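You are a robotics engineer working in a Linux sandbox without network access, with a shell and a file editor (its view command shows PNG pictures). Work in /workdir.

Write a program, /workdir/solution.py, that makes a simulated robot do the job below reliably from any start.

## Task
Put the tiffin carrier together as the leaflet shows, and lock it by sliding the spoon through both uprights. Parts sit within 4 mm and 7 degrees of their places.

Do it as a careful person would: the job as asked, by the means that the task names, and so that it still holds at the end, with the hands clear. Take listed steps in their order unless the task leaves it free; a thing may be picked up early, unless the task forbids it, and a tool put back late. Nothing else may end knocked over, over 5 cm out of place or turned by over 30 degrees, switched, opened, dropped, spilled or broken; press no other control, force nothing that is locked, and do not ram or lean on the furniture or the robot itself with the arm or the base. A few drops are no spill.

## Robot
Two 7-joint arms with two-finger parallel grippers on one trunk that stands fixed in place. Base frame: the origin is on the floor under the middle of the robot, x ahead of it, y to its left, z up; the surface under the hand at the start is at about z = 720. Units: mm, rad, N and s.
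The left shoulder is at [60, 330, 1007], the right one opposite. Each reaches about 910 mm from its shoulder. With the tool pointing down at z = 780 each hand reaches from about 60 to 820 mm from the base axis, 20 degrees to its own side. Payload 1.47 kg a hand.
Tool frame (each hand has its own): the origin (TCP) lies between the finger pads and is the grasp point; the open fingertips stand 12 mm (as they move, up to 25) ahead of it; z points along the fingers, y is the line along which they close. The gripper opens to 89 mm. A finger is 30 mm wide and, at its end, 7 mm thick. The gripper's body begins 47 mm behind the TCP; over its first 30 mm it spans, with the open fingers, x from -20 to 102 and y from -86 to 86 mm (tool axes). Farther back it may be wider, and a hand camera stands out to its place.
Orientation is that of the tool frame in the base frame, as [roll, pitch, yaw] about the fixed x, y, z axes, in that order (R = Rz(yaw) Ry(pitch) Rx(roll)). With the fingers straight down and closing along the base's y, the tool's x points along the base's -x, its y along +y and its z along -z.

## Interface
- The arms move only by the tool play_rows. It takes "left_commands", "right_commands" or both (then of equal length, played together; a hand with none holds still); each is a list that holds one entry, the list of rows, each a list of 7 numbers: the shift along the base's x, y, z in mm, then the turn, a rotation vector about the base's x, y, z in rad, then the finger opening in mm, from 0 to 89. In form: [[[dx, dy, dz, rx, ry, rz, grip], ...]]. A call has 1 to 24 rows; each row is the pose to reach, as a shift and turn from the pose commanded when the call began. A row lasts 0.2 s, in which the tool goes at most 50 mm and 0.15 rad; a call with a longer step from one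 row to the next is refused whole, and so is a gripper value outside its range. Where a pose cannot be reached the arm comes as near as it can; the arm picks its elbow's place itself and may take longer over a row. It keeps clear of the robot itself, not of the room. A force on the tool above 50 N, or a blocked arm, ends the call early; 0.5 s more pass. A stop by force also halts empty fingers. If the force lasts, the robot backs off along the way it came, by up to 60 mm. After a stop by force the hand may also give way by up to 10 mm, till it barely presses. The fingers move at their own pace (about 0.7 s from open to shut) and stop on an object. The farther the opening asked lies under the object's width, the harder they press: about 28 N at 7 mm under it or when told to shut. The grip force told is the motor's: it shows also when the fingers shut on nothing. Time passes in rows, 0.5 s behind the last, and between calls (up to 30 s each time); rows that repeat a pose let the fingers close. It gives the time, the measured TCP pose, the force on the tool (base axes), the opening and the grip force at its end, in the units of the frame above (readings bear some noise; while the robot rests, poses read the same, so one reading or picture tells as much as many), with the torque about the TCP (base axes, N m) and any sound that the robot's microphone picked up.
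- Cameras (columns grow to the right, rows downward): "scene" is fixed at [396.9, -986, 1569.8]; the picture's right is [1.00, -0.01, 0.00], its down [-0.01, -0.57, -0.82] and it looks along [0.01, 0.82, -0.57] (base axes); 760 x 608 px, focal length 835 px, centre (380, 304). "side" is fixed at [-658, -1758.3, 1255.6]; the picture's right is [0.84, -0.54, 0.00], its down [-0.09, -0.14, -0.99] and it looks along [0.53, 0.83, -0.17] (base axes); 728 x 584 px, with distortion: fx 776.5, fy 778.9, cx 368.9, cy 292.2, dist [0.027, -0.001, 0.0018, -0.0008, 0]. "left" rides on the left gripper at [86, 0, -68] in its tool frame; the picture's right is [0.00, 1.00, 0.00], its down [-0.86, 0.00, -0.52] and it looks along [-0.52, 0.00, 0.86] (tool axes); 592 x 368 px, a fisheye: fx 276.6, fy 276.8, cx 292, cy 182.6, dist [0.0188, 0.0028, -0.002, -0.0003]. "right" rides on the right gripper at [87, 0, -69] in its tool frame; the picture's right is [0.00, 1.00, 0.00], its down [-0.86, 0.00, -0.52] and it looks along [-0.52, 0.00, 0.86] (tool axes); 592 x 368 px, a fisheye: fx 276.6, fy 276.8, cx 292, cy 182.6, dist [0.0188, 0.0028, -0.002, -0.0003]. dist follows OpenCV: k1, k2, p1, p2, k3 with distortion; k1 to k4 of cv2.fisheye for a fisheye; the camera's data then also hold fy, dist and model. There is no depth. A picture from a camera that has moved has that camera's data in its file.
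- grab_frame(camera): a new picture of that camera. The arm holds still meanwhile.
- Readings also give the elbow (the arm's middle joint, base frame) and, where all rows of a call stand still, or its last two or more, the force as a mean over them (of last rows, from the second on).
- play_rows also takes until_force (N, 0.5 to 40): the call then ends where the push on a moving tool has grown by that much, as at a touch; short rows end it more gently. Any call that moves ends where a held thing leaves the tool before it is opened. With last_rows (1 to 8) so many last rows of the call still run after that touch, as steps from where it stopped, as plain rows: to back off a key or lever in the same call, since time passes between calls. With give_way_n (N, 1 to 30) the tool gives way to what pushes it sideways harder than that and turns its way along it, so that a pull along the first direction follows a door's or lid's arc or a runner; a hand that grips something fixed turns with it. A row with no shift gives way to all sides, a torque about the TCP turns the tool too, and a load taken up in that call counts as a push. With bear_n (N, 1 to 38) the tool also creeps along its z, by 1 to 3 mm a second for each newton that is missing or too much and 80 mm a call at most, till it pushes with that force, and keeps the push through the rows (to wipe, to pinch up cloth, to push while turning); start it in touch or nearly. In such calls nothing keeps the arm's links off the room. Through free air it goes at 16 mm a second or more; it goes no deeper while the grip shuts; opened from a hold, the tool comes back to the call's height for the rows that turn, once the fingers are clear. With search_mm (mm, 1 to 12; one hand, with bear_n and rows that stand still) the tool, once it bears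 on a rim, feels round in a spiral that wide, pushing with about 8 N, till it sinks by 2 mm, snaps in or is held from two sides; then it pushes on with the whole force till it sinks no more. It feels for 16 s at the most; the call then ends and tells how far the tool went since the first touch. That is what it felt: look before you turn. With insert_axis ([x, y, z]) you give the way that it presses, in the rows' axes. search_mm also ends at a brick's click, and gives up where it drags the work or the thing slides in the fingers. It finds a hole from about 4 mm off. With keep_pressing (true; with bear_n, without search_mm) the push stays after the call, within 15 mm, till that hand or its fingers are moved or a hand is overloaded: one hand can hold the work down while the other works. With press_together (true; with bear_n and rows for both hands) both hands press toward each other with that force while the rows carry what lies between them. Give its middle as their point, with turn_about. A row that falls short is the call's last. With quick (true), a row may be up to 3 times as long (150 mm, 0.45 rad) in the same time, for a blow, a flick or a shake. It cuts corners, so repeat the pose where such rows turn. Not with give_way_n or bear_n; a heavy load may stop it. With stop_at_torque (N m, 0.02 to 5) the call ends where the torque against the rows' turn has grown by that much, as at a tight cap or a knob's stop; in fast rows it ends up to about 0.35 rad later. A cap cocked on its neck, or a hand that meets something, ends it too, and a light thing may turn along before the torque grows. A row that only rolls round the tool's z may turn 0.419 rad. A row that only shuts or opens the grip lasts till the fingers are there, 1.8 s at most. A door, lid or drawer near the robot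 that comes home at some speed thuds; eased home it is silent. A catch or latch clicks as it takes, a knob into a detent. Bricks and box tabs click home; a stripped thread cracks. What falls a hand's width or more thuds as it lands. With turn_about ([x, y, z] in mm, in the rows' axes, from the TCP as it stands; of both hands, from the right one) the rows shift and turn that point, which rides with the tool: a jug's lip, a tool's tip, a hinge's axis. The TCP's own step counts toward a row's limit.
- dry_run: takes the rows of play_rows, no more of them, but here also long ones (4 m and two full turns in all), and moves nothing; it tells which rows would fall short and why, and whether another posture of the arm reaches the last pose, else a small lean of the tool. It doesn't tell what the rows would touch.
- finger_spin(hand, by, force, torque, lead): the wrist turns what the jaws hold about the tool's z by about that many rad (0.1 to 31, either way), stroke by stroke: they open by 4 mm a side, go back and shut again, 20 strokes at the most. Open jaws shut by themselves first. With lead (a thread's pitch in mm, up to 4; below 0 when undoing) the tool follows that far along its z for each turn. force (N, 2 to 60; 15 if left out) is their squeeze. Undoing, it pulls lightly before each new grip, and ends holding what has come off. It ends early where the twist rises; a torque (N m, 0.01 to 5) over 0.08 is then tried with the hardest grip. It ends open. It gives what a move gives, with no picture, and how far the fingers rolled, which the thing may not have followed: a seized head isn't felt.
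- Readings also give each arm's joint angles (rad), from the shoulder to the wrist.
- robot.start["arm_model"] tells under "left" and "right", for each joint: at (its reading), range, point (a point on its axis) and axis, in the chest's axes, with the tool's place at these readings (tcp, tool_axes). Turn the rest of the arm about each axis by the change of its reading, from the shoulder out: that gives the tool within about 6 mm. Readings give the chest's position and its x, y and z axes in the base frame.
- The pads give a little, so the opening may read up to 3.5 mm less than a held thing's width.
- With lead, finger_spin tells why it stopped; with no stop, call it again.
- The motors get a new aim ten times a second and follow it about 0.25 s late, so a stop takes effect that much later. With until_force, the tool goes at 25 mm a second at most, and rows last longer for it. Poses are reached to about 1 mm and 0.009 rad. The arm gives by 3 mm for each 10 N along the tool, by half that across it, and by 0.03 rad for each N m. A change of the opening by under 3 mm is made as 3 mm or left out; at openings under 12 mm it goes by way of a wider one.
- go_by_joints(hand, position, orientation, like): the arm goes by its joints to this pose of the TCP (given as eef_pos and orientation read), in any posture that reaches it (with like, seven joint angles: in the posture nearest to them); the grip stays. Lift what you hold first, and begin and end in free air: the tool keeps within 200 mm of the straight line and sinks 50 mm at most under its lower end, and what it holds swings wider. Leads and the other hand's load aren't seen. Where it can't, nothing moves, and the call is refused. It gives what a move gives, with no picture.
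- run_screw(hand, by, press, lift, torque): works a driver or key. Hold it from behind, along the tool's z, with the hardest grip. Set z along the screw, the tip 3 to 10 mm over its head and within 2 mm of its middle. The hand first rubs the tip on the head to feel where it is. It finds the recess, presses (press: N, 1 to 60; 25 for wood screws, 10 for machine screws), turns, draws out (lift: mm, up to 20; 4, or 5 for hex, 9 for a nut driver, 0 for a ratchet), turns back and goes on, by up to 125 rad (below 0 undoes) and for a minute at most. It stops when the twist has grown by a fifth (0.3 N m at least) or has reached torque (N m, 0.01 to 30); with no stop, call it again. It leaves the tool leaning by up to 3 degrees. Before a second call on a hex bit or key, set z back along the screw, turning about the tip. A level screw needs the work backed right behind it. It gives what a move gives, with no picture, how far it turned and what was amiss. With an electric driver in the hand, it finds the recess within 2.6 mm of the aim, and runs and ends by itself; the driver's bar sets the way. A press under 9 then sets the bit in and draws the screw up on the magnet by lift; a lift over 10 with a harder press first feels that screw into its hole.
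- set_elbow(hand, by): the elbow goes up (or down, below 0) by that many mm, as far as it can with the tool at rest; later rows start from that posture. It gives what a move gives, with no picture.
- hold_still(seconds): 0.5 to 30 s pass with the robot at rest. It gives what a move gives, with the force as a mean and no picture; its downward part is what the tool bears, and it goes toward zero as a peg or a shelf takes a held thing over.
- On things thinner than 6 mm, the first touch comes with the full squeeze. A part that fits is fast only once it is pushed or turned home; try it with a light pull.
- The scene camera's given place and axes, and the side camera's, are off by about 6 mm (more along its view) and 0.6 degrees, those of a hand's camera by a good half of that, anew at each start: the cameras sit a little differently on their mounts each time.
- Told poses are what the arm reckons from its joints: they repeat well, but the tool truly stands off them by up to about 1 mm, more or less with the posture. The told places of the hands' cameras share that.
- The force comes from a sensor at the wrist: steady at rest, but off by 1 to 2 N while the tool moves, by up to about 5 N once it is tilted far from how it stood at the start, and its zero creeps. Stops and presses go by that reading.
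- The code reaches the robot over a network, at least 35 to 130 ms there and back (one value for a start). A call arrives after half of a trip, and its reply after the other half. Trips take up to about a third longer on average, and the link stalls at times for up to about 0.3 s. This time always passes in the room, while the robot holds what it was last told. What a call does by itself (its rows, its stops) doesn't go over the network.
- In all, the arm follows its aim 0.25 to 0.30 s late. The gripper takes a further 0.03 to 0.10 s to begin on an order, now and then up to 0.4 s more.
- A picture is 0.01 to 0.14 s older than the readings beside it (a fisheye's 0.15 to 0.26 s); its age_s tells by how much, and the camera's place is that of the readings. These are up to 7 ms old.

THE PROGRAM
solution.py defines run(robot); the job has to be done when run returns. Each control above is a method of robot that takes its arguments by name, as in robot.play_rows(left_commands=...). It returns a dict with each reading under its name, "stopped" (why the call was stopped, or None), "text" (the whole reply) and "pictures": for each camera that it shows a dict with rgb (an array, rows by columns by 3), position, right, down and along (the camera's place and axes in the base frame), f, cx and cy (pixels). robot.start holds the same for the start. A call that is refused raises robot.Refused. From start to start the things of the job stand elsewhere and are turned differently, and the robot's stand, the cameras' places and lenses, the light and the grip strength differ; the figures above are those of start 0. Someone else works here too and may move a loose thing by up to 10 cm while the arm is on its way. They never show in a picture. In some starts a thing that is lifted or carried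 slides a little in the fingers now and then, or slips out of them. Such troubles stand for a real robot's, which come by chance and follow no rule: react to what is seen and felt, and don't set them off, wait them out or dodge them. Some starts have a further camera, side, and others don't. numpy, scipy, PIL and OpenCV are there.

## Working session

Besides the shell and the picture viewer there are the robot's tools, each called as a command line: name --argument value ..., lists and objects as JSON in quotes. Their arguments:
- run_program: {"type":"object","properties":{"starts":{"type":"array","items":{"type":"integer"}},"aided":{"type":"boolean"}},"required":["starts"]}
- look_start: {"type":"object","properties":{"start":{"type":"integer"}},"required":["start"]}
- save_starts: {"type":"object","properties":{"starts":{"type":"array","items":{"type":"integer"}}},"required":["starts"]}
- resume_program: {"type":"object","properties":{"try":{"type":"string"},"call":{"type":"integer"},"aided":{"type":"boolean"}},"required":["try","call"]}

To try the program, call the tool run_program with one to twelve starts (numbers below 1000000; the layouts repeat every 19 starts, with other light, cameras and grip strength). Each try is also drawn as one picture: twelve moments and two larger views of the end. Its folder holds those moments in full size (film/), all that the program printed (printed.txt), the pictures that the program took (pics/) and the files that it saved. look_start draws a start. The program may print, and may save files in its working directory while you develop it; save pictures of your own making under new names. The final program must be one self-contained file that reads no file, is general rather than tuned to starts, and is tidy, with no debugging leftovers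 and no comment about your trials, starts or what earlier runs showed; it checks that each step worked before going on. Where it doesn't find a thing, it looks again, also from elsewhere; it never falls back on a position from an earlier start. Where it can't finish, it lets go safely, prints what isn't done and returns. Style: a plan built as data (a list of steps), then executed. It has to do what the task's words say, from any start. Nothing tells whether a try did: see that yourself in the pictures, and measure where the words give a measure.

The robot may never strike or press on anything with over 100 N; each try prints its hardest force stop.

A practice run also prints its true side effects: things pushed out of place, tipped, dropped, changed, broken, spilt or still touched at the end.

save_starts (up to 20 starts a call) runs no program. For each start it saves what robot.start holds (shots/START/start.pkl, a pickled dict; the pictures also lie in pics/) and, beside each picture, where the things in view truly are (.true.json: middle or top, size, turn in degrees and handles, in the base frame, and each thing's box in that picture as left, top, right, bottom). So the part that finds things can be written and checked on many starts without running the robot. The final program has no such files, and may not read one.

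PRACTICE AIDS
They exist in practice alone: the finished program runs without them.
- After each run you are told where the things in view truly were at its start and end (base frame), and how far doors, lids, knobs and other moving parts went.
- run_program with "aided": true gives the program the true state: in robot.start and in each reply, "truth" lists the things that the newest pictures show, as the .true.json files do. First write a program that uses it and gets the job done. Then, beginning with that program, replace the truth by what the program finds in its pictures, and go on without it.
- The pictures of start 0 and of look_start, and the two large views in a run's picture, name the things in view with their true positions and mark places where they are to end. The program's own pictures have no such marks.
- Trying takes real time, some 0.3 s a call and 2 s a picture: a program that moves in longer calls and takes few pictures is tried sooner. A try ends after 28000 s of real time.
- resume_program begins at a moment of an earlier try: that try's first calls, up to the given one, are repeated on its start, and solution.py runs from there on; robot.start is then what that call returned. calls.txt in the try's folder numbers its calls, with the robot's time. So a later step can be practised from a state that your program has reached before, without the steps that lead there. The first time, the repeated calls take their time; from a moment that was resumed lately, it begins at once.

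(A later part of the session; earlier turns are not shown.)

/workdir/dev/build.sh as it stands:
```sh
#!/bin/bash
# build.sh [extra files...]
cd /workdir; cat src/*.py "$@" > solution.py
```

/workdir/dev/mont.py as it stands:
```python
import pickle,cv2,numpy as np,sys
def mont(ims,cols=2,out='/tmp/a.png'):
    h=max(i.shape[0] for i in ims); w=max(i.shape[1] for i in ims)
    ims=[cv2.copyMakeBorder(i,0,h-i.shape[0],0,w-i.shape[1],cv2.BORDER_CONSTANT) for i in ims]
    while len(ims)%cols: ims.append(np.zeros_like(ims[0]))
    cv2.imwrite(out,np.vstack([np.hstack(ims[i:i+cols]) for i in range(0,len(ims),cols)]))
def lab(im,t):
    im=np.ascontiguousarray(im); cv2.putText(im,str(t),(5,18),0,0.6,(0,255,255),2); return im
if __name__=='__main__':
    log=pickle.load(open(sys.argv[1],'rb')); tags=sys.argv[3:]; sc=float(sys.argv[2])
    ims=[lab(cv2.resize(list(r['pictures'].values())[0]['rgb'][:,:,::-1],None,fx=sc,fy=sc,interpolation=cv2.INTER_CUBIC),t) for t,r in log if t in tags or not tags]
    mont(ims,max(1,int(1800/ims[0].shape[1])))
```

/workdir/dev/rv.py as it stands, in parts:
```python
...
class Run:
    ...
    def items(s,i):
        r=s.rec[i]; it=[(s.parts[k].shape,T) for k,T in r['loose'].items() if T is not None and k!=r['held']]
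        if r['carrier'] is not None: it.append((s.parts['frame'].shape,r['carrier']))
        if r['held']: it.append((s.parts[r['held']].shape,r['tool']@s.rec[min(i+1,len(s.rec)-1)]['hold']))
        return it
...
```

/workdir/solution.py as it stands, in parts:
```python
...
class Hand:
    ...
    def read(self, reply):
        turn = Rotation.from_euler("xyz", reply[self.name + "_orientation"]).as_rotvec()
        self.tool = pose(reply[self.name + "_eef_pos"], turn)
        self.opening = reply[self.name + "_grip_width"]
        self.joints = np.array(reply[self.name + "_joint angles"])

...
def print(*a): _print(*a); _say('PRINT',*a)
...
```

```bash
cd /workdir && dev/build.sh && awk 'length>120{print FILENAME": "FNR}' solution.py; python -m pyflakes solution.py 2>&1 | head; grep -n -i -E "open\(|pickle|truth|debug|trial|earlier|start [0-9]|todo" solution.py; grep -n "print(" solution.py; python - <<'E'
import ast,re,collections
s=open('/workdir/solution.py').read(); t=ast.parse(s)
names=[n.name for n in ast.walk(t) if isinstance(n,(ast.FunctionDef,ast.ClassDef))]
names+=[x.id for n in t.body if isinstance(n,ast.Assign) for tg in n.targets for x in ast.walk(tg) if isinstance(x,ast.Name)]
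print('unused:',[n for n in set(names) if len(re.findall(r'\b'+n+r'\b',s))<2])
E
wc -l solution.py; cp solution.py dev/solution_032.py
```

```text
python3.13: No module named pyflakes
1007:    def footprint(self, tools):
1473:        watcher, carrier, busy = self.partner(hand), self.carrier, hand.footprint(tools)
1477:            room = norm(watcher.footprint(way)[:, None] - busy, axis=-1).min()
1848:                print(f"The {step.part} is in place.")
1852:            print(f"Setback: {setback}.")
1878:        print(f"Stopping: {reason}. Not done: {', '.join(step.part for step in PLAN[len(job.done):])}.")
1883:            print(f"The hands are not clear: {reason}.")
unused: ['run', '__post_init__']
1883 solution.py
```

run_program --starts '[188,189,190,191,192,193,194,195,196,197,198,199]'

```text
start 188: the program ran to its end; ended at 956 s after 443 calls; force stops 0; side effects: none; picture: runs/032_start188/film.png
truly, at the start (base frame, mm): tiffin frame middle [352.0, 105.0, 819.0], turned 40.0 degrees; deep tiffin tin middle [312.0, 280.0, 751.0], turned -37.0 degrees; medium tiffin tin middle [302.0, -190.0, 746.0], turned 168.0 degrees; shallow tiffin tin middle [482.0, 478.0, 741.0], turned -177.0 degrees; tiffin lid middle [356.0, -47.0, 733.0], turned -93.0 degrees; tiffin handle middle [496.0, 68.0, 756.0], turned -66.0 degrees; tiffin spoon middle [530.0, 301.0, 744.0], turned -90.0 degrees; leaflet middle [706.0, -199.0, 853.0], turned -88.0 degrees
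truly, at the end (base frame, mm): tiffin frame middle [352.0, 105.0, 819.0], turned 40.0 degrees; deep tiffin tin middle [352.0, 107.0, 755.0], turned -141.0 degrees; medium tiffin tin middle [352.0, 107.0, 806.0], turned -141.0 degrees; shallow tiffin tin middle [352.0, 107.0, 847.0], turned -140.0 degrees; tiffin lid middle [353.0, 107.0, 875.0], turned 133.0 degrees; tiffin handle middle [352.0, 106.0, 907.0], turned 40.0 degrees; tiffin spoon middle [366.0, 118.0, 894.0], turned 39.0 degrees
Setback: the deep tin has moved.
The deep tin is in place.
Setback: the medium tin has left the fingers.
The medium tin is in place.
Setback: the shallow tin has left the fingers.
The shallow tin is in place.
The lid is in place.
Setback: the handle has left the fingers.
Setback: the handle has left the fingers.
The handle is in place.
The spoon is in place.

start 189: the program ran to its end; ended at 619 s after 281 calls; force stops 0; side effects: none; picture: runs/032_start189/film.png
truly, at the start (base frame, mm): tiffin frame middle [486.0, 43.0, 819.0], turned -8.0 degrees; deep tiffin tin middle [451.0, 249.0, 751.0], turned 116.0 degrees; medium tiffin tin middle [460.0, -373.0, 746.0], turned -7.0 degrees; shallow tiffin tin middle [502.0, 448.0, 741.0], turned -44.0 degrees; tiffin lid middle [338.0, -128.0, 733.0], turned -128.0 degrees; tiffin handle middle [488.0, -146.0, 756.0], turned -129.0 degrees; tiffin spoon middle [580.0, 251.0, 744.0], turned -90.0 degrees; leaflet middle [793.0, -111.0, 853.0], turned -100.0 degrees
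truly, at the end (base frame, mm): tiffin frame middle [486.0, 43.0, 819.0], turned -8.0 degrees; deep tiffin tin middle [486.0, 44.0, 755.0], turned -8.0 degrees; medium tiffin tin middle [487.0, 44.0, 806.0], turned -8.0 degrees; shallow tiffin tin middle [487.0, 43.0, 847.0], turned 173.0 degrees; tiffin lid middle [486.0, 43.0, 875.0], turned 76.0 degrees; tiffin handle middle [487.0, 43.0, 907.0], turned 173.0 degrees; tiffin spoon middle [467.0, 46.0, 894.0], turned 173.0 degrees
The deep tin is in place.
The medium tin is in place.
The shallow tin is in place.
The lid is in place.
The handle is in place.
The spoon is in place.

start 190: the program ran to its end; ended at 594 s after 276 calls; force stops 0; side effects: none; picture: runs/032_start190/film.png
truly, at the start (base frame, mm): tiffin frame middle [448.0, 164.0, 819.0], turned 71.0 degrees; deep tiffin tin middle [358.0, 401.0, 751.0], turned 11.0 degrees; medium tiffin tin middle [348.0, -194.0, 746.0], turned -172.0 degrees; shallow tiffin tin middle [450.0, 563.0, 741.0], turned -113.0 degrees; tiffin lid middle [405.0, -9.0, 733.0], turned -60.0 degrees; tiffin handle middle [607.0, -4.0, 756.0], turned 141.0 degrees; tiffin spoon middle [580.0, 351.0, 744.0], turned -90.0 degrees; leaflet middle [800.0, -87.0, 853.0], turned -87.0 degrees
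truly, at the end (base frame, mm): tiffin frame middle [448.0, 164.0, 819.0], turned 71.0 degrees; deep tiffin tin middle [449.0, 164.0, 755.0], turned 71.0 degrees; medium tiffin tin middle [449.0, 164.0, 806.0], turned -109.0 degrees; shallow tiffin tin middle [450.0, 164.0, 847.0], turned 71.0 degrees; tiffin lid middle [450.0, 163.0, 875.0], turned -51.0 degrees; tiffin handle middle [449.0, 164.0, 907.0], turned -109.0 degrees; tiffin spoon middle [454.0, 183.0, 894.0], turned 71.0 degrees
The deep tin is in place.
The medium tin is in place.
The shallow tin is in place.
The lid is in place.
The handle is in place.
The spoon is in place.

start 191: the program ran to its end; ended at 663 s after 291 calls; force stops 0; side effects: none; picture: runs/032_start191/film.png
truly, at the start (base frame, mm): tiffin frame middle [501.0, 103.0, 819.0], turned 149.0 degrees; deep tiffin tin middle [478.0, 272.0, 751.0], turned 75.0 degrees; medium tiffin tin middle [521.0, -256.0, 746.0], turned 128.0 degrees; shallow tiffin tin middle [479.0, 504.0, 741.0], turned 176.0 degrees; tiffin lid middle [421.0, -49.0, 733.0], turned 89.0 degrees; tiffin handle middle [574.0, -63.0, 756.0], turned -156.0 degrees; tiffin spoon middle [630.0, 251.0, 744.0], turned -90.0 degrees
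truly, at the end (base frame, mm): tiffin frame middle [501.0, 103.0, 819.0], turned 149.0 degrees; deep tiffin tin middle [501.0, 103.0, 755.0], turned -31.0 degrees; medium tiffin tin middle [501.0, 104.0, 806.0], turned -31.0 degrees; shallow tiffin tin middle [501.0, 104.0, 847.0], turned 149.0 degrees; tiffin lid middle [500.0, 104.0, 875.0], turned 44.0 degrees; tiffin handle middle [501.0, 103.0, 907.0], turned 149.0 degrees; tiffin spoon middle [486.0, 113.0, 894.0], turned 149.0 degrees
The deep tin is in place.
The medium tin is in place.
Setback: the shallow tin has moved.
The shallow tin is in place.
The lid is in place.
The handle is in place.
The spoon is in place.

start 192: the program ran to its end; ended at 613 s after 274 calls; force stops 0; side effects: none; picture: runs/032_start192/film.png
truly, at the start (base frame, mm): tiffin frame middle [332.0, 53.0, 819.0], turned -74.0 degrees; deep tiffin tin middle [352.0, 224.0, 751.0], turned 155.0 degrees; medium tiffin tin middle [533.0, -339.0, 746.0], turned -29.0 degrees; shallow tiffin tin middle [354.0, 486.0, 741.0], turned -124.0 degrees; tiffin lid middle [317.0, -100.0, 733.0], turned -82.0 degrees; tiffin handle middle [470.0, 17.0, 756.0], turned 76.0 degrees; tiffin spoon middle [530.0, 201.0, 744.0], turned -90.0 degrees; leaflet middle [760.0, -140.0, 853.0], turned -93.0 degrees
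truly, at the end (base frame, mm): tiffin frame middle [332.0, 53.0, 819.0], turned -74.0 degrees; deep tiffin tin middle [333.0, 54.0, 755.0], turned 106.0 degrees; medium tiffin tin middle [332.0, 53.0, 806.0], turned -75.0 degrees; shallow tiffin tin middle [332.0, 52.0, 847.0], turned 106.0 degrees; tiffin lid middle [332.0, 52.0, 875.0], turned 173.0 degrees; tiffin handle middle [332.0, 53.0, 907.0], turned -74.0 degrees; tiffin spoon middle [337.0, 37.0, 894.0], turned -74.0 degrees
The deep tin is in place.
The medium tin is in place.
The shallow tin is in place.
The lid is in place.
The handle is in place.
The spoon is in place.

start 193: the program ran to its end; ended at 622 s after 282 calls; force stops 0; side effects: none; picture: runs/032_start193/film.png
truly, at the start (base frame, mm): tiffin frame middle [338.0, 224.0, 819.0], turned -27.0 degrees; deep tiffin tin middle [344.0, 503.0, 751.0], turned -82.0 degrees; medium tiffin tin middle [481.0, -216.0, 746.0], turned -122.0 degrees; shallow tiffin tin middle [496.0, 627.0, 741.0], turned -179.0 degrees; tiffin lid middle [451.0, 50.0, 733.0], turned -109.0 degrees; tiffin handle middle [668.0, 272.0, 756.0], turned 36.0 degrees; tiffin spoon middle [530.0, 351.0, 744.0], turned -90.0 degrees; leaflet middle [731.0, -70.0, 853.0], turned -94.0 degrees
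truly, at the end (base frame, mm): tiffin frame middle [338.0, 224.0, 819.0], turned -27.0 degrees; deep tiffin tin middle [338.0, 224.0, 755.0], turned 153.0 degrees; medium tiffin tin middle [338.0, 224.0, 806.0], turned 153.0 degrees; shallow tiffin tin middle [337.0, 223.0, 847.0], turned 153.0 degrees; tiffin lid middle [337.0, 222.0, 875.0], turned -80.0 degrees; tiffin handle middle [337.0, 224.0, 907.0], turned -27.0 degrees; tiffin spoon middle [353.0, 216.0, 894.0], turned -26.0 degrees
Setback: the deep tin has moved.
The deep tin is in place.
The medium tin is in place.
The shallow tin is in place.
The lid is in place.
The handle is in place.
The spoon is in place.

start 194: the program ran to its end; ended at 624 s after 275 calls; force stops 0; side effects: none; picture: runs/032_start194/film.png
truly, at the start (base frame, mm): tiffin frame middle [397.0, 42.0, 819.0], turned 78.0 degrees; deep tiffin tin middle [316.0, 201.0, 751.0], turned -177.0 degrees; medium tiffin tin middle [425.0, -351.0, 746.0], turned -15.0 degrees; shallow tiffin tin middle [470.0, 402.0, 741.0], turned 101.0 degrees; tiffin lid middle [326.0, -173.0, 733.0], turned -81.0 degrees; tiffin handle middle [492.0, -133.0, 756.0], turned -42.0 degrees; tiffin spoon middle [530.0, 151.0, 744.0], turned -90.0 degrees; leaflet middle [735.0, -270.0, 853.0], turned -80.0 degrees
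truly, at the end (base frame, mm): tiffin frame middle [398.0, 42.0, 819.0], turned 78.0 degrees; deep tiffin tin middle [398.0, 41.0, 755.0], turned -101.0 degrees; medium tiffin tin middle [399.0, 41.0, 806.0], turned 78.0 degrees; shallow tiffin tin middle [399.0, 41.0, 847.0], turned -102.0 degrees; tiffin lid middle [398.0, 42.0, 875.0], turned -154.0 degrees; tiffin handle middle [398.0, 42.0, 907.0], turned 78.0 degrees; tiffin spoon middle [402.0, 60.0, 894.0], turned 78.0 degrees
The deep tin is in place.
The medium tin is in place.
The shallow tin is in place.
The lid is in place.
The handle is in place.
The spoon is in place.

start 195: the program ran to its end; ended at 761 s after 366 calls; force stops 0; side effects: none; picture: runs/032_start195/film.png
truly, at the start (base frame, mm): tiffin frame middle [348.0, 124.0, 819.0], turned -128.0 degrees; deep tiffin tin middle [290.0, 327.0, 751.0], turned 85.0 degrees; medium tiffin tin middle [374.0, -263.0, 746.0], turned 125.0 degrees; shallow tiffin tin middle [442.0, 461.0, 741.0], turned -12.0 degrees; tiffin lid middle [289.0, -43.0, 733.0], turned -93.0 degrees; tiffin handle middle [535.0, -22.0, 756.0], turned -1.0 degrees; tiffin spoon middle [530.0, 251.0, 744.0], turned -90.0 degrees; leaflet middle [741.0, -127.0, 853.0], turned -91.0 degrees
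truly, at the end (base frame, mm): tiffin frame middle [348.0, 124.0, 819.0], turned -128.0 degrees; deep tiffin tin middle [348.0, 124.0, 755.0], turned 51.0 degrees; medium tiffin tin middle [348.0, 123.0, 806.0], turned 52.0 degrees; shallow tiffin tin middle [348.0, 124.0, 847.0], turned -128.0 degrees; tiffin lid middle [349.0, 123.0, 875.0], turned -13.0 degrees; tiffin handle middle [348.0, 124.0, 907.0], turned 52.0 degrees; tiffin spoon middle [360.0, 137.0, 894.0], turned 52.0 degrees
The deep tin is in place.
Setback: the medium tin has left the fingers.
Setback: the right arm has fallen short.
The medium tin is in place.
Setback: the shallow tin has moved.
Setback: the shallow tin has left the fingers.
The shallow tin is in place.
The lid is in place.
The handle is in place.
The spoon is in place.

start 196: the program ran to its end; ended at 684 s after 310 calls; force stops 0; side effects: none; picture: runs/032_start196/film.png
truly, at the start (base frame, mm): tiffin frame middle [540.0, 225.0, 819.0], turned -43.0 degrees; deep tiffin tin middle [570.0, 419.0, 751.0], turned 15.0 degrees; medium tiffin tin middle [646.0, -301.0, 746.0], turned -47.0 degrees; shallow tiffin tin middle [878.0, 177.0, 741.0], turned -108.0 degrees; tiffin lid middle [506.0, -26.0, 733.0], turned 84.0 degrees; tiffin handle middle [664.0, 61.0, 756.0], turned -19.0 degrees; tiffin spoon middle [730.0, 251.0, 744.0], turned -90.0 degrees
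truly, at the end (base frame, mm): tiffin frame middle [541.0, 225.0, 819.0], turned -43.0 degrees; deep tiffin tin middle [541.0, 224.0, 755.0], turned -43.0 degrees; medium tiffin tin middle [542.0, 224.0, 806.0], turned 137.0 degrees; shallow tiffin tin middle [541.0, 223.0, 847.0], turned -43.0 degrees; tiffin lid middle [541.0, 224.0, 875.0], turned -19.0 degrees; tiffin handle middle [541.0, 224.0, 907.0], turned -43.0 degrees; tiffin spoon middle [528.0, 237.0, 894.0], turned 137.0 degrees
Setback: the deep tin has left the fingers.
The deep tin is in place.
The medium tin is in place.
The shallow tin is in place.
The lid is in place.
The handle is in place.
The spoon is in place.

start 197: the program ran to its end; ended at 604 s after 278 calls; force stops 0; side effects: none; picture: runs/032_start197/film.png
truly, at the start (base frame, mm): tiffin frame middle [474.0, 149.0, 819.0], turned 80.0 degrees; deep tiffin tin middle [329.0, 431.0, 751.0], turned -73.0 degrees; medium tiffin tin middle [381.0, -248.0, 746.0], turned 130.0 degrees; shallow tiffin tin middle [557.0, 501.0, 741.0], turned -93.0 degrees; tiffin lid middle [345.0, -50.0, 733.0], turned -65.0 degrees; tiffin handle middle [572.0, -143.0, 756.0], turned -133.0 degrees; tiffin spoon middle [580.0, 301.0, 744.0], turned -90.0 degrees; leaflet middle [763.0, -27.0, 853.0], turned -89.0 degrees
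truly, at the end (base frame, mm): tiffin frame middle [474.0, 149.0, 819.0], turned 80.0 degrees; deep tiffin tin middle [474.0, 149.0, 755.0], turned -99.0 degrees; medium tiffin tin middle [475.0, 149.0, 806.0], turned -99.0 degrees; shallow tiffin tin middle [474.0, 148.0, 847.0], turned 81.0 degrees; tiffin lid middle [474.0, 148.0, 875.0], turned -134.0 degrees; tiffin handle middle [473.0, 149.0, 907.0], turned -99.0 degrees; tiffin spoon middle [478.0, 168.0, 894.0], turned 81.0 degrees
The deep tin is in place.
The medium tin is in place.
The shallow tin is in place.
The lid is in place.
The handle is in place.
The spoon is in place.

start 198: the program ran to its end; ended at 808 s after 368 calls; force stops 0; side effects: none; picture: runs/032_start198/film.png
truly, at the start (base frame, mm): tiffin frame middle [282.0, 151.0, 819.0], turned -178.0 degrees; deep tiffin tin middle [274.0, 359.0, 751.0], turned 74.0 degrees; medium tiffin tin middle [333.0, -172.0, 746.0], turned 148.0 degrees; shallow tiffin tin middle [319.0, 579.0, 741.0], turned 124.0 degrees; tiffin lid middle [385.0, -5.0, 733.0], turned -95.0 degrees; tiffin handle middle [540.0, 103.0, 756.0], turned 97.0 degrees; tiffin spoon middle [530.0, 351.0, 744.0], turned -90.0 degrees; leaflet middle [756.0, 18.0, 853.0], turned -84.0 degrees
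truly, at the end (base frame, mm): tiffin frame middle [281.0, 151.0, 819.0], turned -178.0 degrees; deep tiffin tin middle [282.0, 150.0, 755.0], turned 2.0 degrees; medium tiffin tin middle [282.0, 150.0, 806.0], turned 2.0 degrees; shallow tiffin tin middle [282.0, 151.0, 847.0], turned 1.0 degrees; tiffin lid middle [282.0, 152.0, 875.0], turned 56.0 degrees; tiffin handle middle [282.0, 151.0, 907.0], turned 2.0 degrees; tiffin spoon middle [299.0, 153.0, 894.0], turned 1.0 degrees
The deep tin is in place.
The medium tin is in place.
Setback: the shallow tin has left the fingers.
The shallow tin is in place.
The lid is in place.
The handle is in place.
Setback: the spoon has left the fingers.
The spoon is in place.

start 199: the program ran to its end; ended at 985 s after 467 calls; force stops 0; side effects: none; picture: runs/032_start199/film.png
truly, at the start (base frame, mm): tiffin frame middle [557.0, -148.0, 819.0], turned -90.0 degrees; deep tiffin tin middle [426.0, 137.0, 751.0], turned -147.0 degrees; medium tiffin tin middle [617.0, -327.0, 746.0], turned 62.0 degrees; shallow tiffin tin middle [616.0, 391.0, 741.0], turned -154.0 degrees; tiffin lid middle [413.0, -38.0, 733.0], turned -172.0 degrees; tiffin handle middle [586.0, -4.0, 756.0], turned 57.0 degrees; tiffin spoon middle [630.0, 201.0, 744.0], turned -90.0 degrees
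truly, at the end (base frame, mm): tiffin frame middle [557.0, -148.0, 819.0], turned -90.0 degrees; deep tiffin tin middle [558.0, -147.0, 755.0], turned -90.0 degrees; medium tiffin tin middle [558.0, -147.0, 806.0], turned -90.0 degrees; shallow tiffin tin middle [557.0, -148.0, 847.0], turned 90.0 degrees; tiffin lid middle [558.0, -148.0, 875.0], turned -18.0 degrees; tiffin handle middle [557.0, -148.0, 907.0], turned 91.0 degrees; tiffin spoon middle [558.0, -128.0, 894.0], turned 91.0 degrees
The deep tin is in place.
Setback: the medium tin has moved.
The medium tin is in place.
The shallow tin is in place.
The lid is in place.
Setback: the handle has left the fingers.
The handle is in place.
Setback: the spoon has left the fingers.
Setback: the spoon has left the fingers.
The spoon is in place.
```

```bash
cd /workdir; cmp solution.py dev/solution_032.py && cmp solution.py runs/032_start199/solution.py && echo same; python - <<'E'
import numpy as np
R={188:[(352,105,40),(352,107,-141),(352,107,-141),(352,107,-140),(353,107,None),(352,106,40),(366,118,39)],
189:[(486,43,-8),(486,44,-8),(487,44,-8),(487,43,173),(486,43,None),(487,43,173),(467,46,173)],
190:[(448,164,71),(449,164,71),(449,164,-109),(450,164,71),(450,163,None),(449,164,-109),(454,183,71)],
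191:[(501,103,149),(501,103,-31),(501,104,-31),(501,104,149),(500,104,None),(501,103,149),(486,113,149)],
192:[(332,53,-74),(333,54,106),(332,53,-75),(332,52,106),(332,52,None),(332,53,-74),(337,37,-74)],
193:[(338,224,-27),(338,224,153),(338,224,153),(337,223,153),(337,222,None),(337,224,-27),(353,216,-26)],
194:[(398,42,78),(398,41,-101),(399,41,78),(399,41,-102),(398,42,None),(398,42,78),(402,60,78)],
195:[(348,124,-128),(348,124,51),(348,123,52),(348,124,-128),(349,123,None),(348,124,52),(360,137,52)],
196:[(541,225,-43),(541,224,-43),(542,224,137),(541,223,-43),(541,224,None),(541,224,-43),(528,237,137)],
197:[(474,149,80),(474,149,-99),(475,149,-99),(474,148,81),(474,148,None),(473,149,-99),(478,168,81)],
198:[(281,151,-178),(282,150,2),(282,150,2),(282,151,1),(282,152,None),(282,151,2),(299,153,1)],
199:[(557,-148,-90),(558,-147,-90),(558,-147,-90),(557,-148,90),(558,-148,None),(557,-148,91),(558,-128,91)]}
for s,(f,*parts) in R.items():
    u=np.array([np.cos(np.radians(f[2])),np.sin(np.radians(f[2]))]); d=[np.subtract(p[:2],f[:2]).astype(float) for p in parts]
    d[-1]-=17.9*u*np.sign(d[-1]@u)
    print(s,'worst offset %.1f mm'%max(map(np.linalg.norm,d)),'worst turn %d deg'%max(abs((p[2]-f[2]+90)%180-90) for p in parts if p[2] is not None))
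E
grep -c "left the fingers" runs/032_start*/printed.txt
```

```text
same
188 worst offset 2.2 mm worst turn 1 deg
189 worst offset 1.4 mm worst turn 1 deg
190 worst offset 2.2 mm worst turn 0 deg
191 worst offset 1.4 mm worst turn 0 deg
192 worst offset 1.4 mm worst turn 1 deg
193 worst offset 2.2 mm worst turn 1 deg
194 worst offset 1.4 mm worst turn 1 deg
195 worst offset 1.5 mm worst turn 1 deg
196 worst offset 2.0 mm worst turn 0 deg
197 worst offset 1.6 mm worst turn 1 deg
198 worst offset 1.4 mm worst turn 1 deg
199 worst offset 2.3 mm worst turn 1 deg
runs/032_start188/printed.txt:4
runs/032_start189/printed.txt:0
runs/032_start190/printed.txt:0
runs/032_start191/printed.txt:0
runs/032_start192/printed.txt:0
runs/032_start193/printed.txt:0
runs/032_start194/printed.txt:0
runs/032_start195/printed.txt:2
runs/032_start196/printed.txt:1
runs/032_start197/printed.txt:0
runs/032_start198/printed.txt:2
runs/032_start199/printed.txt:3
```

View /workdir/runs/032_start199/film.png

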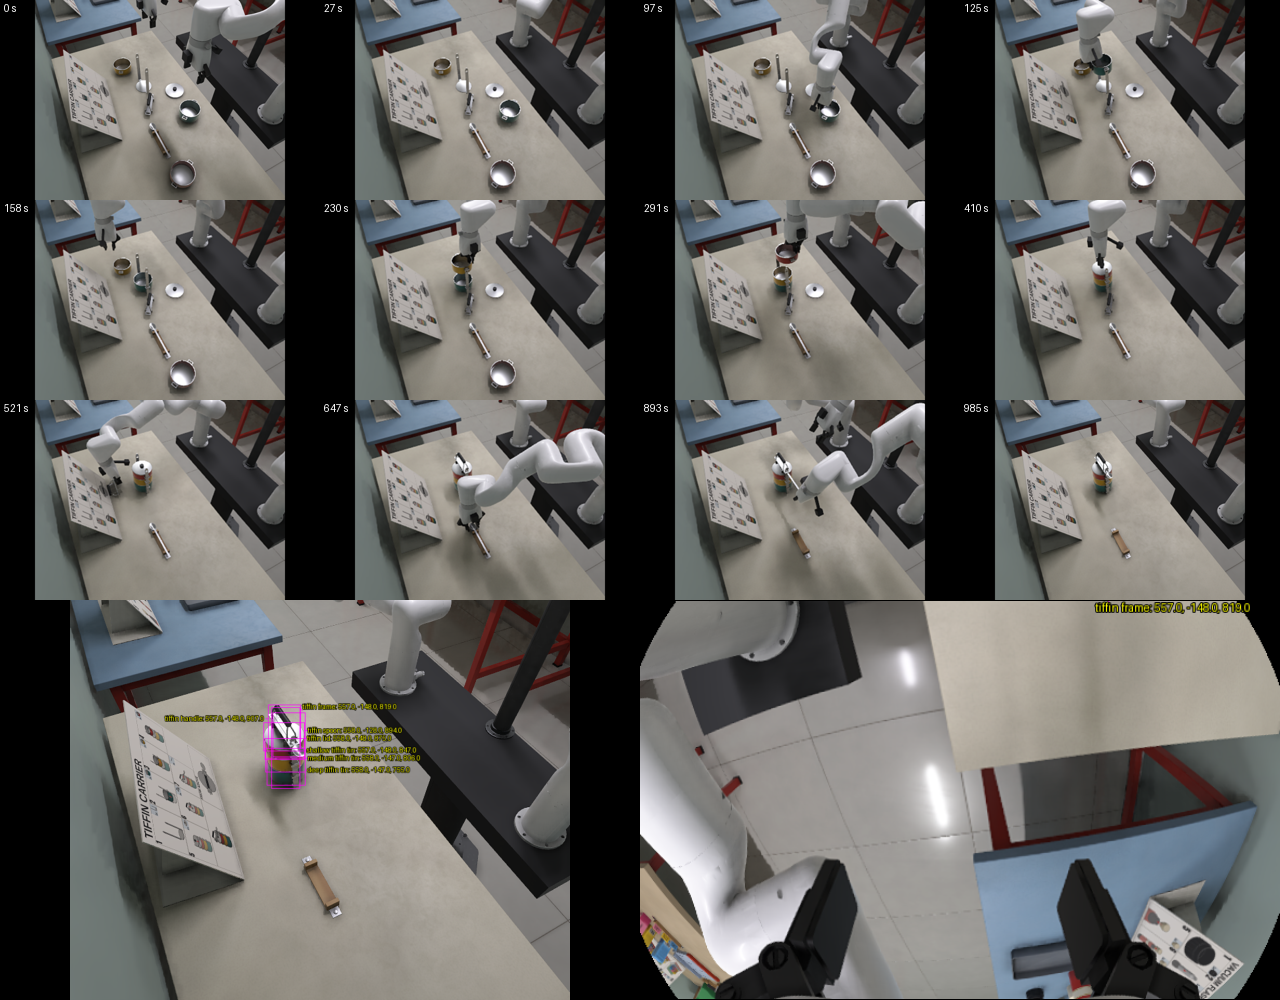

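run_program --starts '[200,201,202,203,204,205,206]'

```text
start 200: the program ran to its end; ended at 599 s after 286 calls; force stops 0; side effects: none; picture: runs/033_start200/film.png
truly, at the start (base frame, mm): tiffin frame middle [427.0, 144.0, 819.0], turned -13.0 degrees; deep tiffin tin middle [397.0, 338.0, 751.0], turned -89.0 degrees; medium tiffin tin middle [423.0, -200.0, 746.0], turned -176.0 degrees; shallow tiffin tin middle [533.0, 365.0, 741.0], turned 101.0 degrees; tiffin lid middle [474.0, -50.0, 733.0], turned 178.0 degrees; tiffin handle middle [608.0, -56.0, 756.0], turned 66.0 degrees; tiffin spoon middle [630.0, 251.0, 744.0], turned -90.0 degrees
truly, at the end (base frame, mm): tiffin frame middle [427.0, 144.0, 819.0], turned -13.0 degrees; deep tiffin tin middle [427.0, 143.0, 755.0], turned -13.0 degrees; medium tiffin tin middle [428.0, 143.0, 806.0], turned -13.0 degrees; shallow tiffin tin middle [428.0, 143.0, 847.0], turned -13.0 degrees; tiffin lid middle [427.0, 143.0, 875.0], turned 104.0 degrees; tiffin handle middle [427.0, 144.0, 907.0], turned -13.0 degrees; tiffin spoon middle [445.0, 140.0, 894.0], turned -12.0 degrees
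The deep tin is in place.
The medium tin is in place.
Setback: the shallow tin has moved.
The shallow tin is in place.
The lid is in place.
The handle is in place.
The spoon is in place.

start 201: the program ran to its end; ended at 958 s after 433 calls; force stops 0; side effects: none; picture: runs/033_start201/film.png
truly, at the start (base frame, mm): tiffin frame middle [457.0, 68.0, 819.0], turned 52.0 degrees; deep tiffin tin middle [473.0, 238.0, 751.0], turned -16.0 degrees; medium tiffin tin middle [485.0, -312.0, 746.0], turned -69.0 degrees; shallow tiffin tin middle [462.0, 530.0, 741.0], turned 69.0 degrees; tiffin lid middle [447.0, -118.0, 733.0], turned -134.0 degrees; tiffin handle middle [626.0, 26.0, 756.0], turned 95.0 degrees; tiffin spoon middle [630.0, 251.0, 744.0], turned -90.0 degrees
truly, at the end (base frame, mm): tiffin frame middle [457.0, 67.0, 819.0], turned 54.0 degrees; deep tiffin tin middle [458.0, 67.0, 755.0], turned 54.0 degrees; medium tiffin tin middle [459.0, 67.0, 806.0], turned -126.0 degrees; shallow tiffin tin middle [459.0, 68.0, 847.0], turned 54.0 degrees; tiffin lid middle [460.0, 68.0, 875.0], turned 70.0 degrees; tiffin handle middle [458.0, 68.0, 907.0], turned 55.0 degrees; tiffin spoon middle [468.0, 81.0, 894.0], turned 55.0 degrees
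The deep tin is in place.
Setback: the medium tin has left the fingers.
The medium tin is in place.
Setback: the shallow tin has left the fingers.
The shallow tin is in place.
The lid is in place.
The handle is in place.
Setback: the left arm has fallen short.
Setback: the spoon has left the fingers.
The spoon is in place.

start 202: the program ran to its end; ended at 718 s after 339 calls; force stops 0; side effects: none; picture: runs/033_start202/film.png
truly, at the start (base frame, mm): tiffin frame middle [404.0, 98.0, 819.0], turned 109.0 degrees; deep tiffin tin middle [393.0, 277.0, 751.0], turned 165.0 degrees; medium tiffin tin middle [435.0, -281.0, 746.0], turned -42.0 degrees; shallow tiffin tin middle [440.0, 533.0, 741.0], turned 52.0 degrees; tiffin lid middle [369.0, -66.0, 733.0], turned 123.0 degrees; tiffin handle middle [630.0, 57.0, 756.0], turned 139.0 degrees; tiffin spoon middle [580.0, 251.0, 744.0], turned -90.0 degrees; leaflet middle [715.0, -272.0, 853.0], turned -84.0 degrees
truly, at the end (base frame, mm): tiffin frame middle [404.0, 98.0, 819.0], turned 109.0 degrees; deep tiffin tin middle [405.0, 98.0, 755.0], turned 108.0 degrees; medium tiffin tin middle [404.0, 98.0, 806.0], turned 109.0 degrees; shallow tiffin tin middle [404.0, 98.0, 847.0], turned -71.0 degrees; tiffin lid middle [403.0, 97.0, 875.0], turned 169.0 degrees; tiffin handle middle [405.0, 98.0, 907.0], turned 110.0 degrees; tiffin spoon middle [398.0, 116.0, 894.0], turned 110.0 degrees
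The deep tin is in place.
The medium tin is in place.
The shallow tin is in place.
The lid is in place.
Setback: the handle has left the fingers.
The handle is in place.
The spoon is in place.

start 203: the program ran to its end; ended at 600 s after 279 calls; force stops 0; side effects: none; picture: runs/033_start203/film.png
truly, at the start (base frame, mm): tiffin frame middle [492.0, 95.0, 819.0], turned 65.0 degrees; deep tiffin tin middle [393.0, 281.0, 751.0], turned -3.0 degrees; medium tiffin tin middle [330.0, -250.0, 746.0], turned -80.0 degrees; shallow tiffin tin middle [554.0, 496.0, 741.0], turned -67.0 degrees; tiffin lid middle [349.0, -88.0, 733.0], turned 112.0 degrees; tiffin handle middle [551.0, -69.0, 756.0], turned -116.0 degrees; tiffin spoon middle [580.0, 301.0, 744.0], turned -90.0 degrees
truly, at the end (base frame, mm): tiffin frame middle [491.0, 93.0, 819.0], turned 64.0 degrees; deep tiffin tin middle [491.0, 94.0, 755.0], turned -116.0 degrees; medium tiffin tin middle [492.0, 95.0, 806.0], turned -116.0 degrees; shallow tiffin tin middle [492.0, 94.0, 847.0], turned 65.0 degrees; tiffin lid middle [492.0, 95.0, 875.0], turned -34.0 degrees; tiffin handle middle [493.0, 95.0, 907.0], turned -115.0 degrees; tiffin spoon middle [499.0, 109.0, 894.0], turned 65.0 degrees
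The deep tin is in place.
The medium tin is in place.
The shallow tin is in place.
The lid is in place.
The handle is in place.
The spoon is in place.

start 204: the program ran to its end; ended at 792 s after 359 calls; force stops 0; side effects: none; picture: runs/033_start204/film.png
truly, at the start (base frame, mm): tiffin frame middle [372.0, 110.0, 819.0], turned 30.0 degrees; deep tiffin tin middle [324.0, 428.0, 751.0], turned -85.0 degrees; medium tiffin tin middle [481.0, -301.0, 746.0], turned 44.0 degrees; shallow tiffin tin middle [607.0, 425.0, 741.0], turned 179.0 degrees; tiffin lid middle [402.0, -74.0, 733.0], turned -61.0 degrees; tiffin handle middle [570.0, 75.0, 756.0], turned -11.0 degrees; tiffin spoon middle [580.0, 251.0, 744.0], turned -90.0 degrees
truly, at the end (base frame, mm): tiffin frame middle [372.0, 109.0, 819.0], turned 30.0 degrees; deep tiffin tin middle [374.0, 109.0, 755.0], turned -150.0 degrees; medium tiffin tin middle [373.0, 109.0, 806.0], turned 30.0 degrees; shallow tiffin tin middle [373.0, 109.0, 847.0], turned -150.0 degrees; tiffin lid middle [374.0, 109.0, 875.0], turned 151.0 degrees; tiffin handle middle [372.0, 109.0, 907.0], turned 30.0 degrees; tiffin spoon middle [388.0, 118.0, 894.0], turned 30.0 degrees
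The deep tin is in place.
The medium tin is in place.
Setback: the shallow tin has left the fingers.
The shallow tin is in place.
The lid is in place.
Setback: the handle has left the fingers.
The handle is in place.
The spoon is in place.

start 205: the program ran to its end; ended at 1695 s after 772 calls; force stops 0; side effects: none; picture: runs/033_start205/film.png
truly, at the start (base frame, mm): tiffin frame middle [304.0, 20.0, 819.0], turned 55.0 degrees; deep tiffin tin middle [310.0, 226.0, 751.0], turned -17.0 degrees; medium tiffin tin middle [536.0, -300.0, 746.0], turned 96.0 degrees; shallow tiffin tin middle [568.0, 404.0, 741.0], turned -49.0 degrees; tiffin lid middle [357.0, -195.0, 733.0], turned 8.0 degrees; tiffin handle middle [477.0, -42.0, 756.0], turned -99.0 degrees; tiffin spoon middle [530.0, 201.0, 744.0], turned -90.0 degrees; leaflet middle [741.0, -165.0, 853.0], turned -83.0 degrees
truly, at the end (base frame, mm): tiffin frame middle [304.0, 20.0, 819.0], turned 54.0 degrees; deep tiffin tin middle [304.0, 21.0, 755.0], turned -126.0 degrees; medium tiffin tin middle [303.0, 22.0, 806.0], turned 54.0 degrees; shallow tiffin tin middle [304.0, 22.0, 847.0], turned -126.0 degrees; tiffin lid middle [304.0, 20.0, 875.0], turned 1.0 degrees; tiffin handle middle [303.0, 20.0, 907.0], turned -126.0 degrees; tiffin spoon middle [315.0, 34.0, 894.0], turned 54.0 degrees
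Setback: the deep tin is not where it was.
The deep tin is in place.
The medium tin is in place.
Setback: the shallow tin has left the fingers.
Setback: the shallow tin has left the fingers.
The shallow tin is in place.
The lid is in place.
Setback: the handle has left the fingers.
The handle is in place.
Setback: the spoon has moved.
Setback: the spoon is not where it was.
Setback: the spoon is not between the fingers.
Setback: the spoon is not between the fingers.
Setback: the spoon is not where it was.
Setback: the spoon is not between the fingers.
Setback: the spoon is not between the fingers.
Setback: the spoon is not between the fingers.
Setback: the spoon is not between the fingers.
Setback: the spoon is not where it was.
Setback: the spoon is not between the fingers.
Setback: the spoon is not between the fingers.
Setback: the spoon is not between the fingers.
Setback: the spoon is not between the fingers.
Setback: the spoon is not between the fingers.
Setback: the spoon is not where it was.
Setback: the spoon is not between the fingers.
Setback: the spoon is not between the fingers.
Setback: the spoon is not between the fingers.
Setback: the spoon is not between the fingers.
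Setback: the spoon is not between the fingers.
Setback: the spoon is not where it was.
Setback: the spoon is not between the fingers.
Setback: the spoon is not between the fingers.
Setback: the spoon is not between the fingers.
Setback: the spoon is not between the fingers.
Setback: the spoon is not between the fingers.
The spoon is in place.

start 206: the program ran to its end; ended at 604 s after 285 calls; force stops 0; side effects: none; picture: runs/033_start206/film.png
truly, at the start (base frame, mm): tiffin frame middle [415.0, 8.0, 819.0], turned -47.0 degrees; deep tiffin tin middle [404.0, 190.0, 751.0], turned -106.0 degrees; medium tiffin tin middle [358.0, -387.0, 746.0], turned 174.0 degrees; shallow tiffin tin middle [386.0, 443.0, 741.0], turned 73.0 degrees; tiffin lid middle [349.0, -157.0, 733.0], turned 29.0 degrees; tiffin handle middle [504.0, -159.0, 756.0], turned 0.0 degrees; tiffin spoon middle [530.0, 201.0, 744.0], turned -90.0 degrees; leaflet middle [708.0, -286.0, 853.0], turned -85.0 degrees
truly, at the end (base frame, mm): tiffin frame middle [415.0, 8.0, 819.0], turned -46.0 degrees; deep tiffin tin middle [416.0, 8.0, 755.0], turned -46.0 degrees; medium tiffin tin middle [415.0, 8.0, 806.0], turned 134.0 degrees; shallow tiffin tin middle [415.0, 7.0, 847.0], turned -46.0 degrees; tiffin lid middle [415.0, 7.0, 875.0], turned 13.0 degrees; tiffin handle middle [415.0, 7.0, 907.0], turned -47.0 degrees; tiffin spoon middle [427.0, -5.0, 894.0], turned -46.0 degrees
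Setback: the deep tin has moved.
The deep tin is in place.
The medium tin is in place.
The shallow tin is in place.
The lid is in place.
The handle is in place.
The spoon is in place.
```

```bash
cd /workdir; cat dev/sheet.py; cat dev/rv.py; grep -n grab runs/033_start205/calls.txt | sed -n '95,140p' | cut -c1-80 | paste - - - 
```

```text
# contact sheet of a clean run's pictures: sheet.py RUN t0 t1 [scale] [cols]
import sys,glob,json,cv2,numpy as np
d='/workdir/runs/'+sys.argv[1]; t0,t1=float(sys.argv[2]),float(sys.argv[3]); sc=float(sys.argv[4]) if len(sys.argv)>4 else .55; cols=int(sys.argv[5]) if len(sys.argv)>5 else 5
calls=[l.split() for l in open(d+'/calls.txt')]; grabs=[(int(c[0]),float(c[1])) for c in calls if c[3]=='grab_frame']
pics=[f for f in sorted(glob.glob(d+'/pics/*.png'),key=lambda f:int(f.split('/')[-1].split('_')[0])) if not f.split('/')[-1].startswith('000')]
print(len(grabs),len(pics))
ims=[]
for (n,t),f in zip(grabs,pics):
    if t0<=t<=t1:
        im=cv2.resize(cv2.imread(f),None,fx=sc,fy=sc,interpolation=cv2.INTER_AREA if sc<1 else cv2.INTER_CUBIC); j=json.load(open(f[:-4]+'.json'))
        cv2.putText(im,'%s c%d %.0fs'%(f.split('/')[-1][:-4],n,t),(3,13),0,.45,(0,255,255),1); cv2.putText(im,'%.0f %.0f %.0f'%tuple(j['position']),(3,27),0,.4,(0,255,255),1); ims.append(im)
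while len(ims)%cols: ims.append(0*ims[0])
cv2.imwrite('/tmp/a.png',np.vstack([np.hstack(ims[i:i+cols]) for i in range(0,len(ims),cols)])); print(len(ims))
import sys; sys.path.insert(0,'/workdir/dev')
from off import *
class Run:
    def __init__(s,name):
        d=glob.glob(f'/workdir/runs/{name}*')[0] if not name.startswith('/') else name
        if glob.glob(f'/workdir/runs/{name}'): d=f'/workdir/runs/{name}'
        s.start,s.rec=pickle.load(open(d+'/views.pkl','rb')); s.hands={k:Hand(Fake(s.start),k) for k in ('left','right')}; s.parts=make_parts()
        for r in s.rec: s.hands[r['hand']].mount=r['mount']
    def view(s,i):
        r=s.rec[i]; h=s.hands[r['hand']]; h.tool=r['tool']; h.opening=r['opening']; h.held=s.parts.get(r['held']); h.hold=r['hold']
        return View(h,cv2.imdecode(r['jpg'],1))
    def true(s,i,name):
        key=name.split()[0]; t=[t for t in s.rec[i]['truth'] if key in t['name']][0]
        dz={'spoon':-1.6,'lid':13,'handle':36.3,'frame':99,'deep tin':31,'medium tin':26,'shallow tin':21}[name]
        return level(np.array(t['centre'])-dz*UP,np.radians(t['yaw']))
    def items(s,i):
        r=s.rec[i]; it=[(s.parts[k].shape,T) for k,T in r['loose'].items() if T is not None and k!=r['held']]
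        if r['carrier'] is not None: it.append((s.parts['frame'].shape,r['carrier']))
        if r['held']: it.append((s.parts[r['held']].shape,r['tool']@s.rec[min(i+1,len(s.rec)-1)]['hold']))
        return it
if __name__=='__main__':
    R=Run(sys.argv[1]); sc=int(sys.argv[2]); ids=list(map(int,sys.argv[3:]))
    mont([lab(draw(R.view(i),R.items(i) if sc>0 else [],abs(sc),lambda v:v.own),i) for i in ids],max(1,3//abs(sc)+(abs(sc)==2)))
324:324 747.1 s grab_frame	328:328 757.9 s grab_frame	330:330 761.7 s grab_frame
333:333 771.9 s grab_frame	336:336 777.0 s grab_frame	340:340 784.2 s grab_frame
344:344 789.5 s grab_frame	350:350 800.8 s grab_frame	352:352 803.7 s grab_frame
358:358 820.7 s grab_frame	361:361 825.9 s grab_frame	363:363 828.1 s grab_frame
368:368 841.5 s grab_frame	371:371 846.9 s grab_frame	373:373 849.1 s grab_frame
378:378 862.0 s grab_frame	381:381 867.8 s grab_frame	384:384 873.5 s grab_frame
386:386 875.7 s grab_frame	391:391 888.4 s grab_frame	394:394 894.2 s grab_frame
397:397 899.9 s grab_frame	399:399 902.1 s grab_frame	404:404 915.1 s grab_frame
407:407 920.5 s grab_frame	409:409 922.7 s grab_frame	414:414 935.5 s grab_frame
417:417 941.4 s grab_frame	420:420 947.0 s grab_frame	422:422 949.2 s grab_frame
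427:427 962.0 s grab_frame	430:430 967.8 s grab_frame	433:433 973.5 s grab_frame
435:435 975.7 s grab_frame	440:440 988.5 s grab_frame	443:443 994.2 s grab_frame
446:446 999.9 s grab_frame	448:448 1002.1 s grab_frame	455:455 1023.1 s grab_frame
458:458 1028.9 s grab_frame	461:461 1034.4 s grab_frame	463:463 1036.4 s grab_frame
470:470 1057.4 s grab_frame	473:473 1062.9 s grab_frame	475:475 1065.1 s grab_frame
480:480 1077.8 s grab_frame		
```

View /workdir/runs/033_start205/film.png

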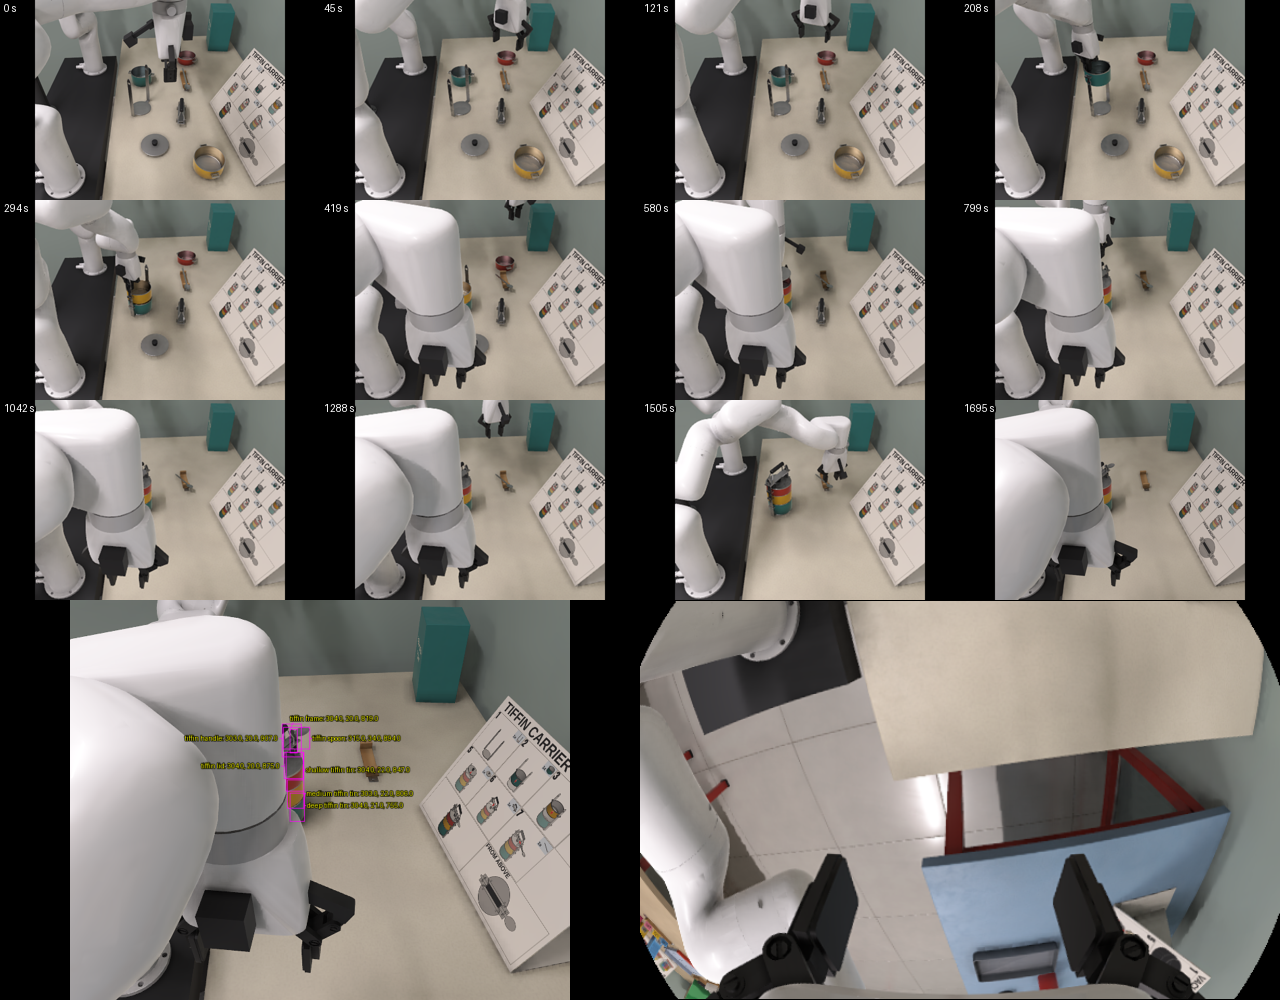

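save_starts --starts '[205]'

```text
shots/205: start.pkl, pics/000_scene.true.json, pics/000_right.true.json, pics/000_left.true.json, pics/000_side.true.json
```

```bash
cd /workdir && python dev/sheet.py 033_start205 815 903 0.7 4; cat dev/off.py
```

```text
227 227
16
import sys,pickle,glob,time
sys.path.insert(0,'/workdir/dev')
src=''.join(open(f).read() for f in sorted(glob.glob('/workdir/src/*.py')))
open('/tmp/sol_all.py','w').write(src)
sys.path.insert(0,'/tmp')
from sol_all import *
from mont import mont,lab
np.set_printoptions(precision=2,suppress=True,linewidth=160)
class Fake:
    class Refused(Exception): pass
    def __init__(s,start): s.start=start
def truth_of(tr):
    out={}
    for t in tr:
        n=t['name'].replace('tiffin','').strip(); out[n]=t
    return out
def load_survey(n):
    start,log=pickle.load(open(f'/workdir/runs/008_start{n}/survey.pkl','rb'))
    rb=Fake(start); hands={k:Hand(rb,k) for k in ('left','right')}; views={'left':[],'right':[]}
    for k,tool,rgb,op in log:
        h=hands[k]; h.tool=tool; h.opening=op; views[k].append(View(h,rgb))
    return start,hands,views
def draw(view,items,sc=2,blockers=None):
    im=cv2.resize(view.rgb[:,:,::-1],None,fx=sc,fy=sc,interpolation=cv2.INTER_CUBIC).copy()
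    for shape,T in items:
        p,_,w,key=shape.outline(apply(inv(T),view.pose[:3,3])); p=apply(T,p)
        if not len(p): continue
        s=view.sees(p,blockers(view) if blockers else ())
        for (u,v),k in zip(view.project(p[s]),key[s]):
            x,y=int(round((u+.5)*sc-.5)),int(round((v+.5)*sc-.5))
            im[y:y+1+(sc>2),x:x+1+(sc>2)]=(255,0,255) if k else (255,255,0)
    return im
```

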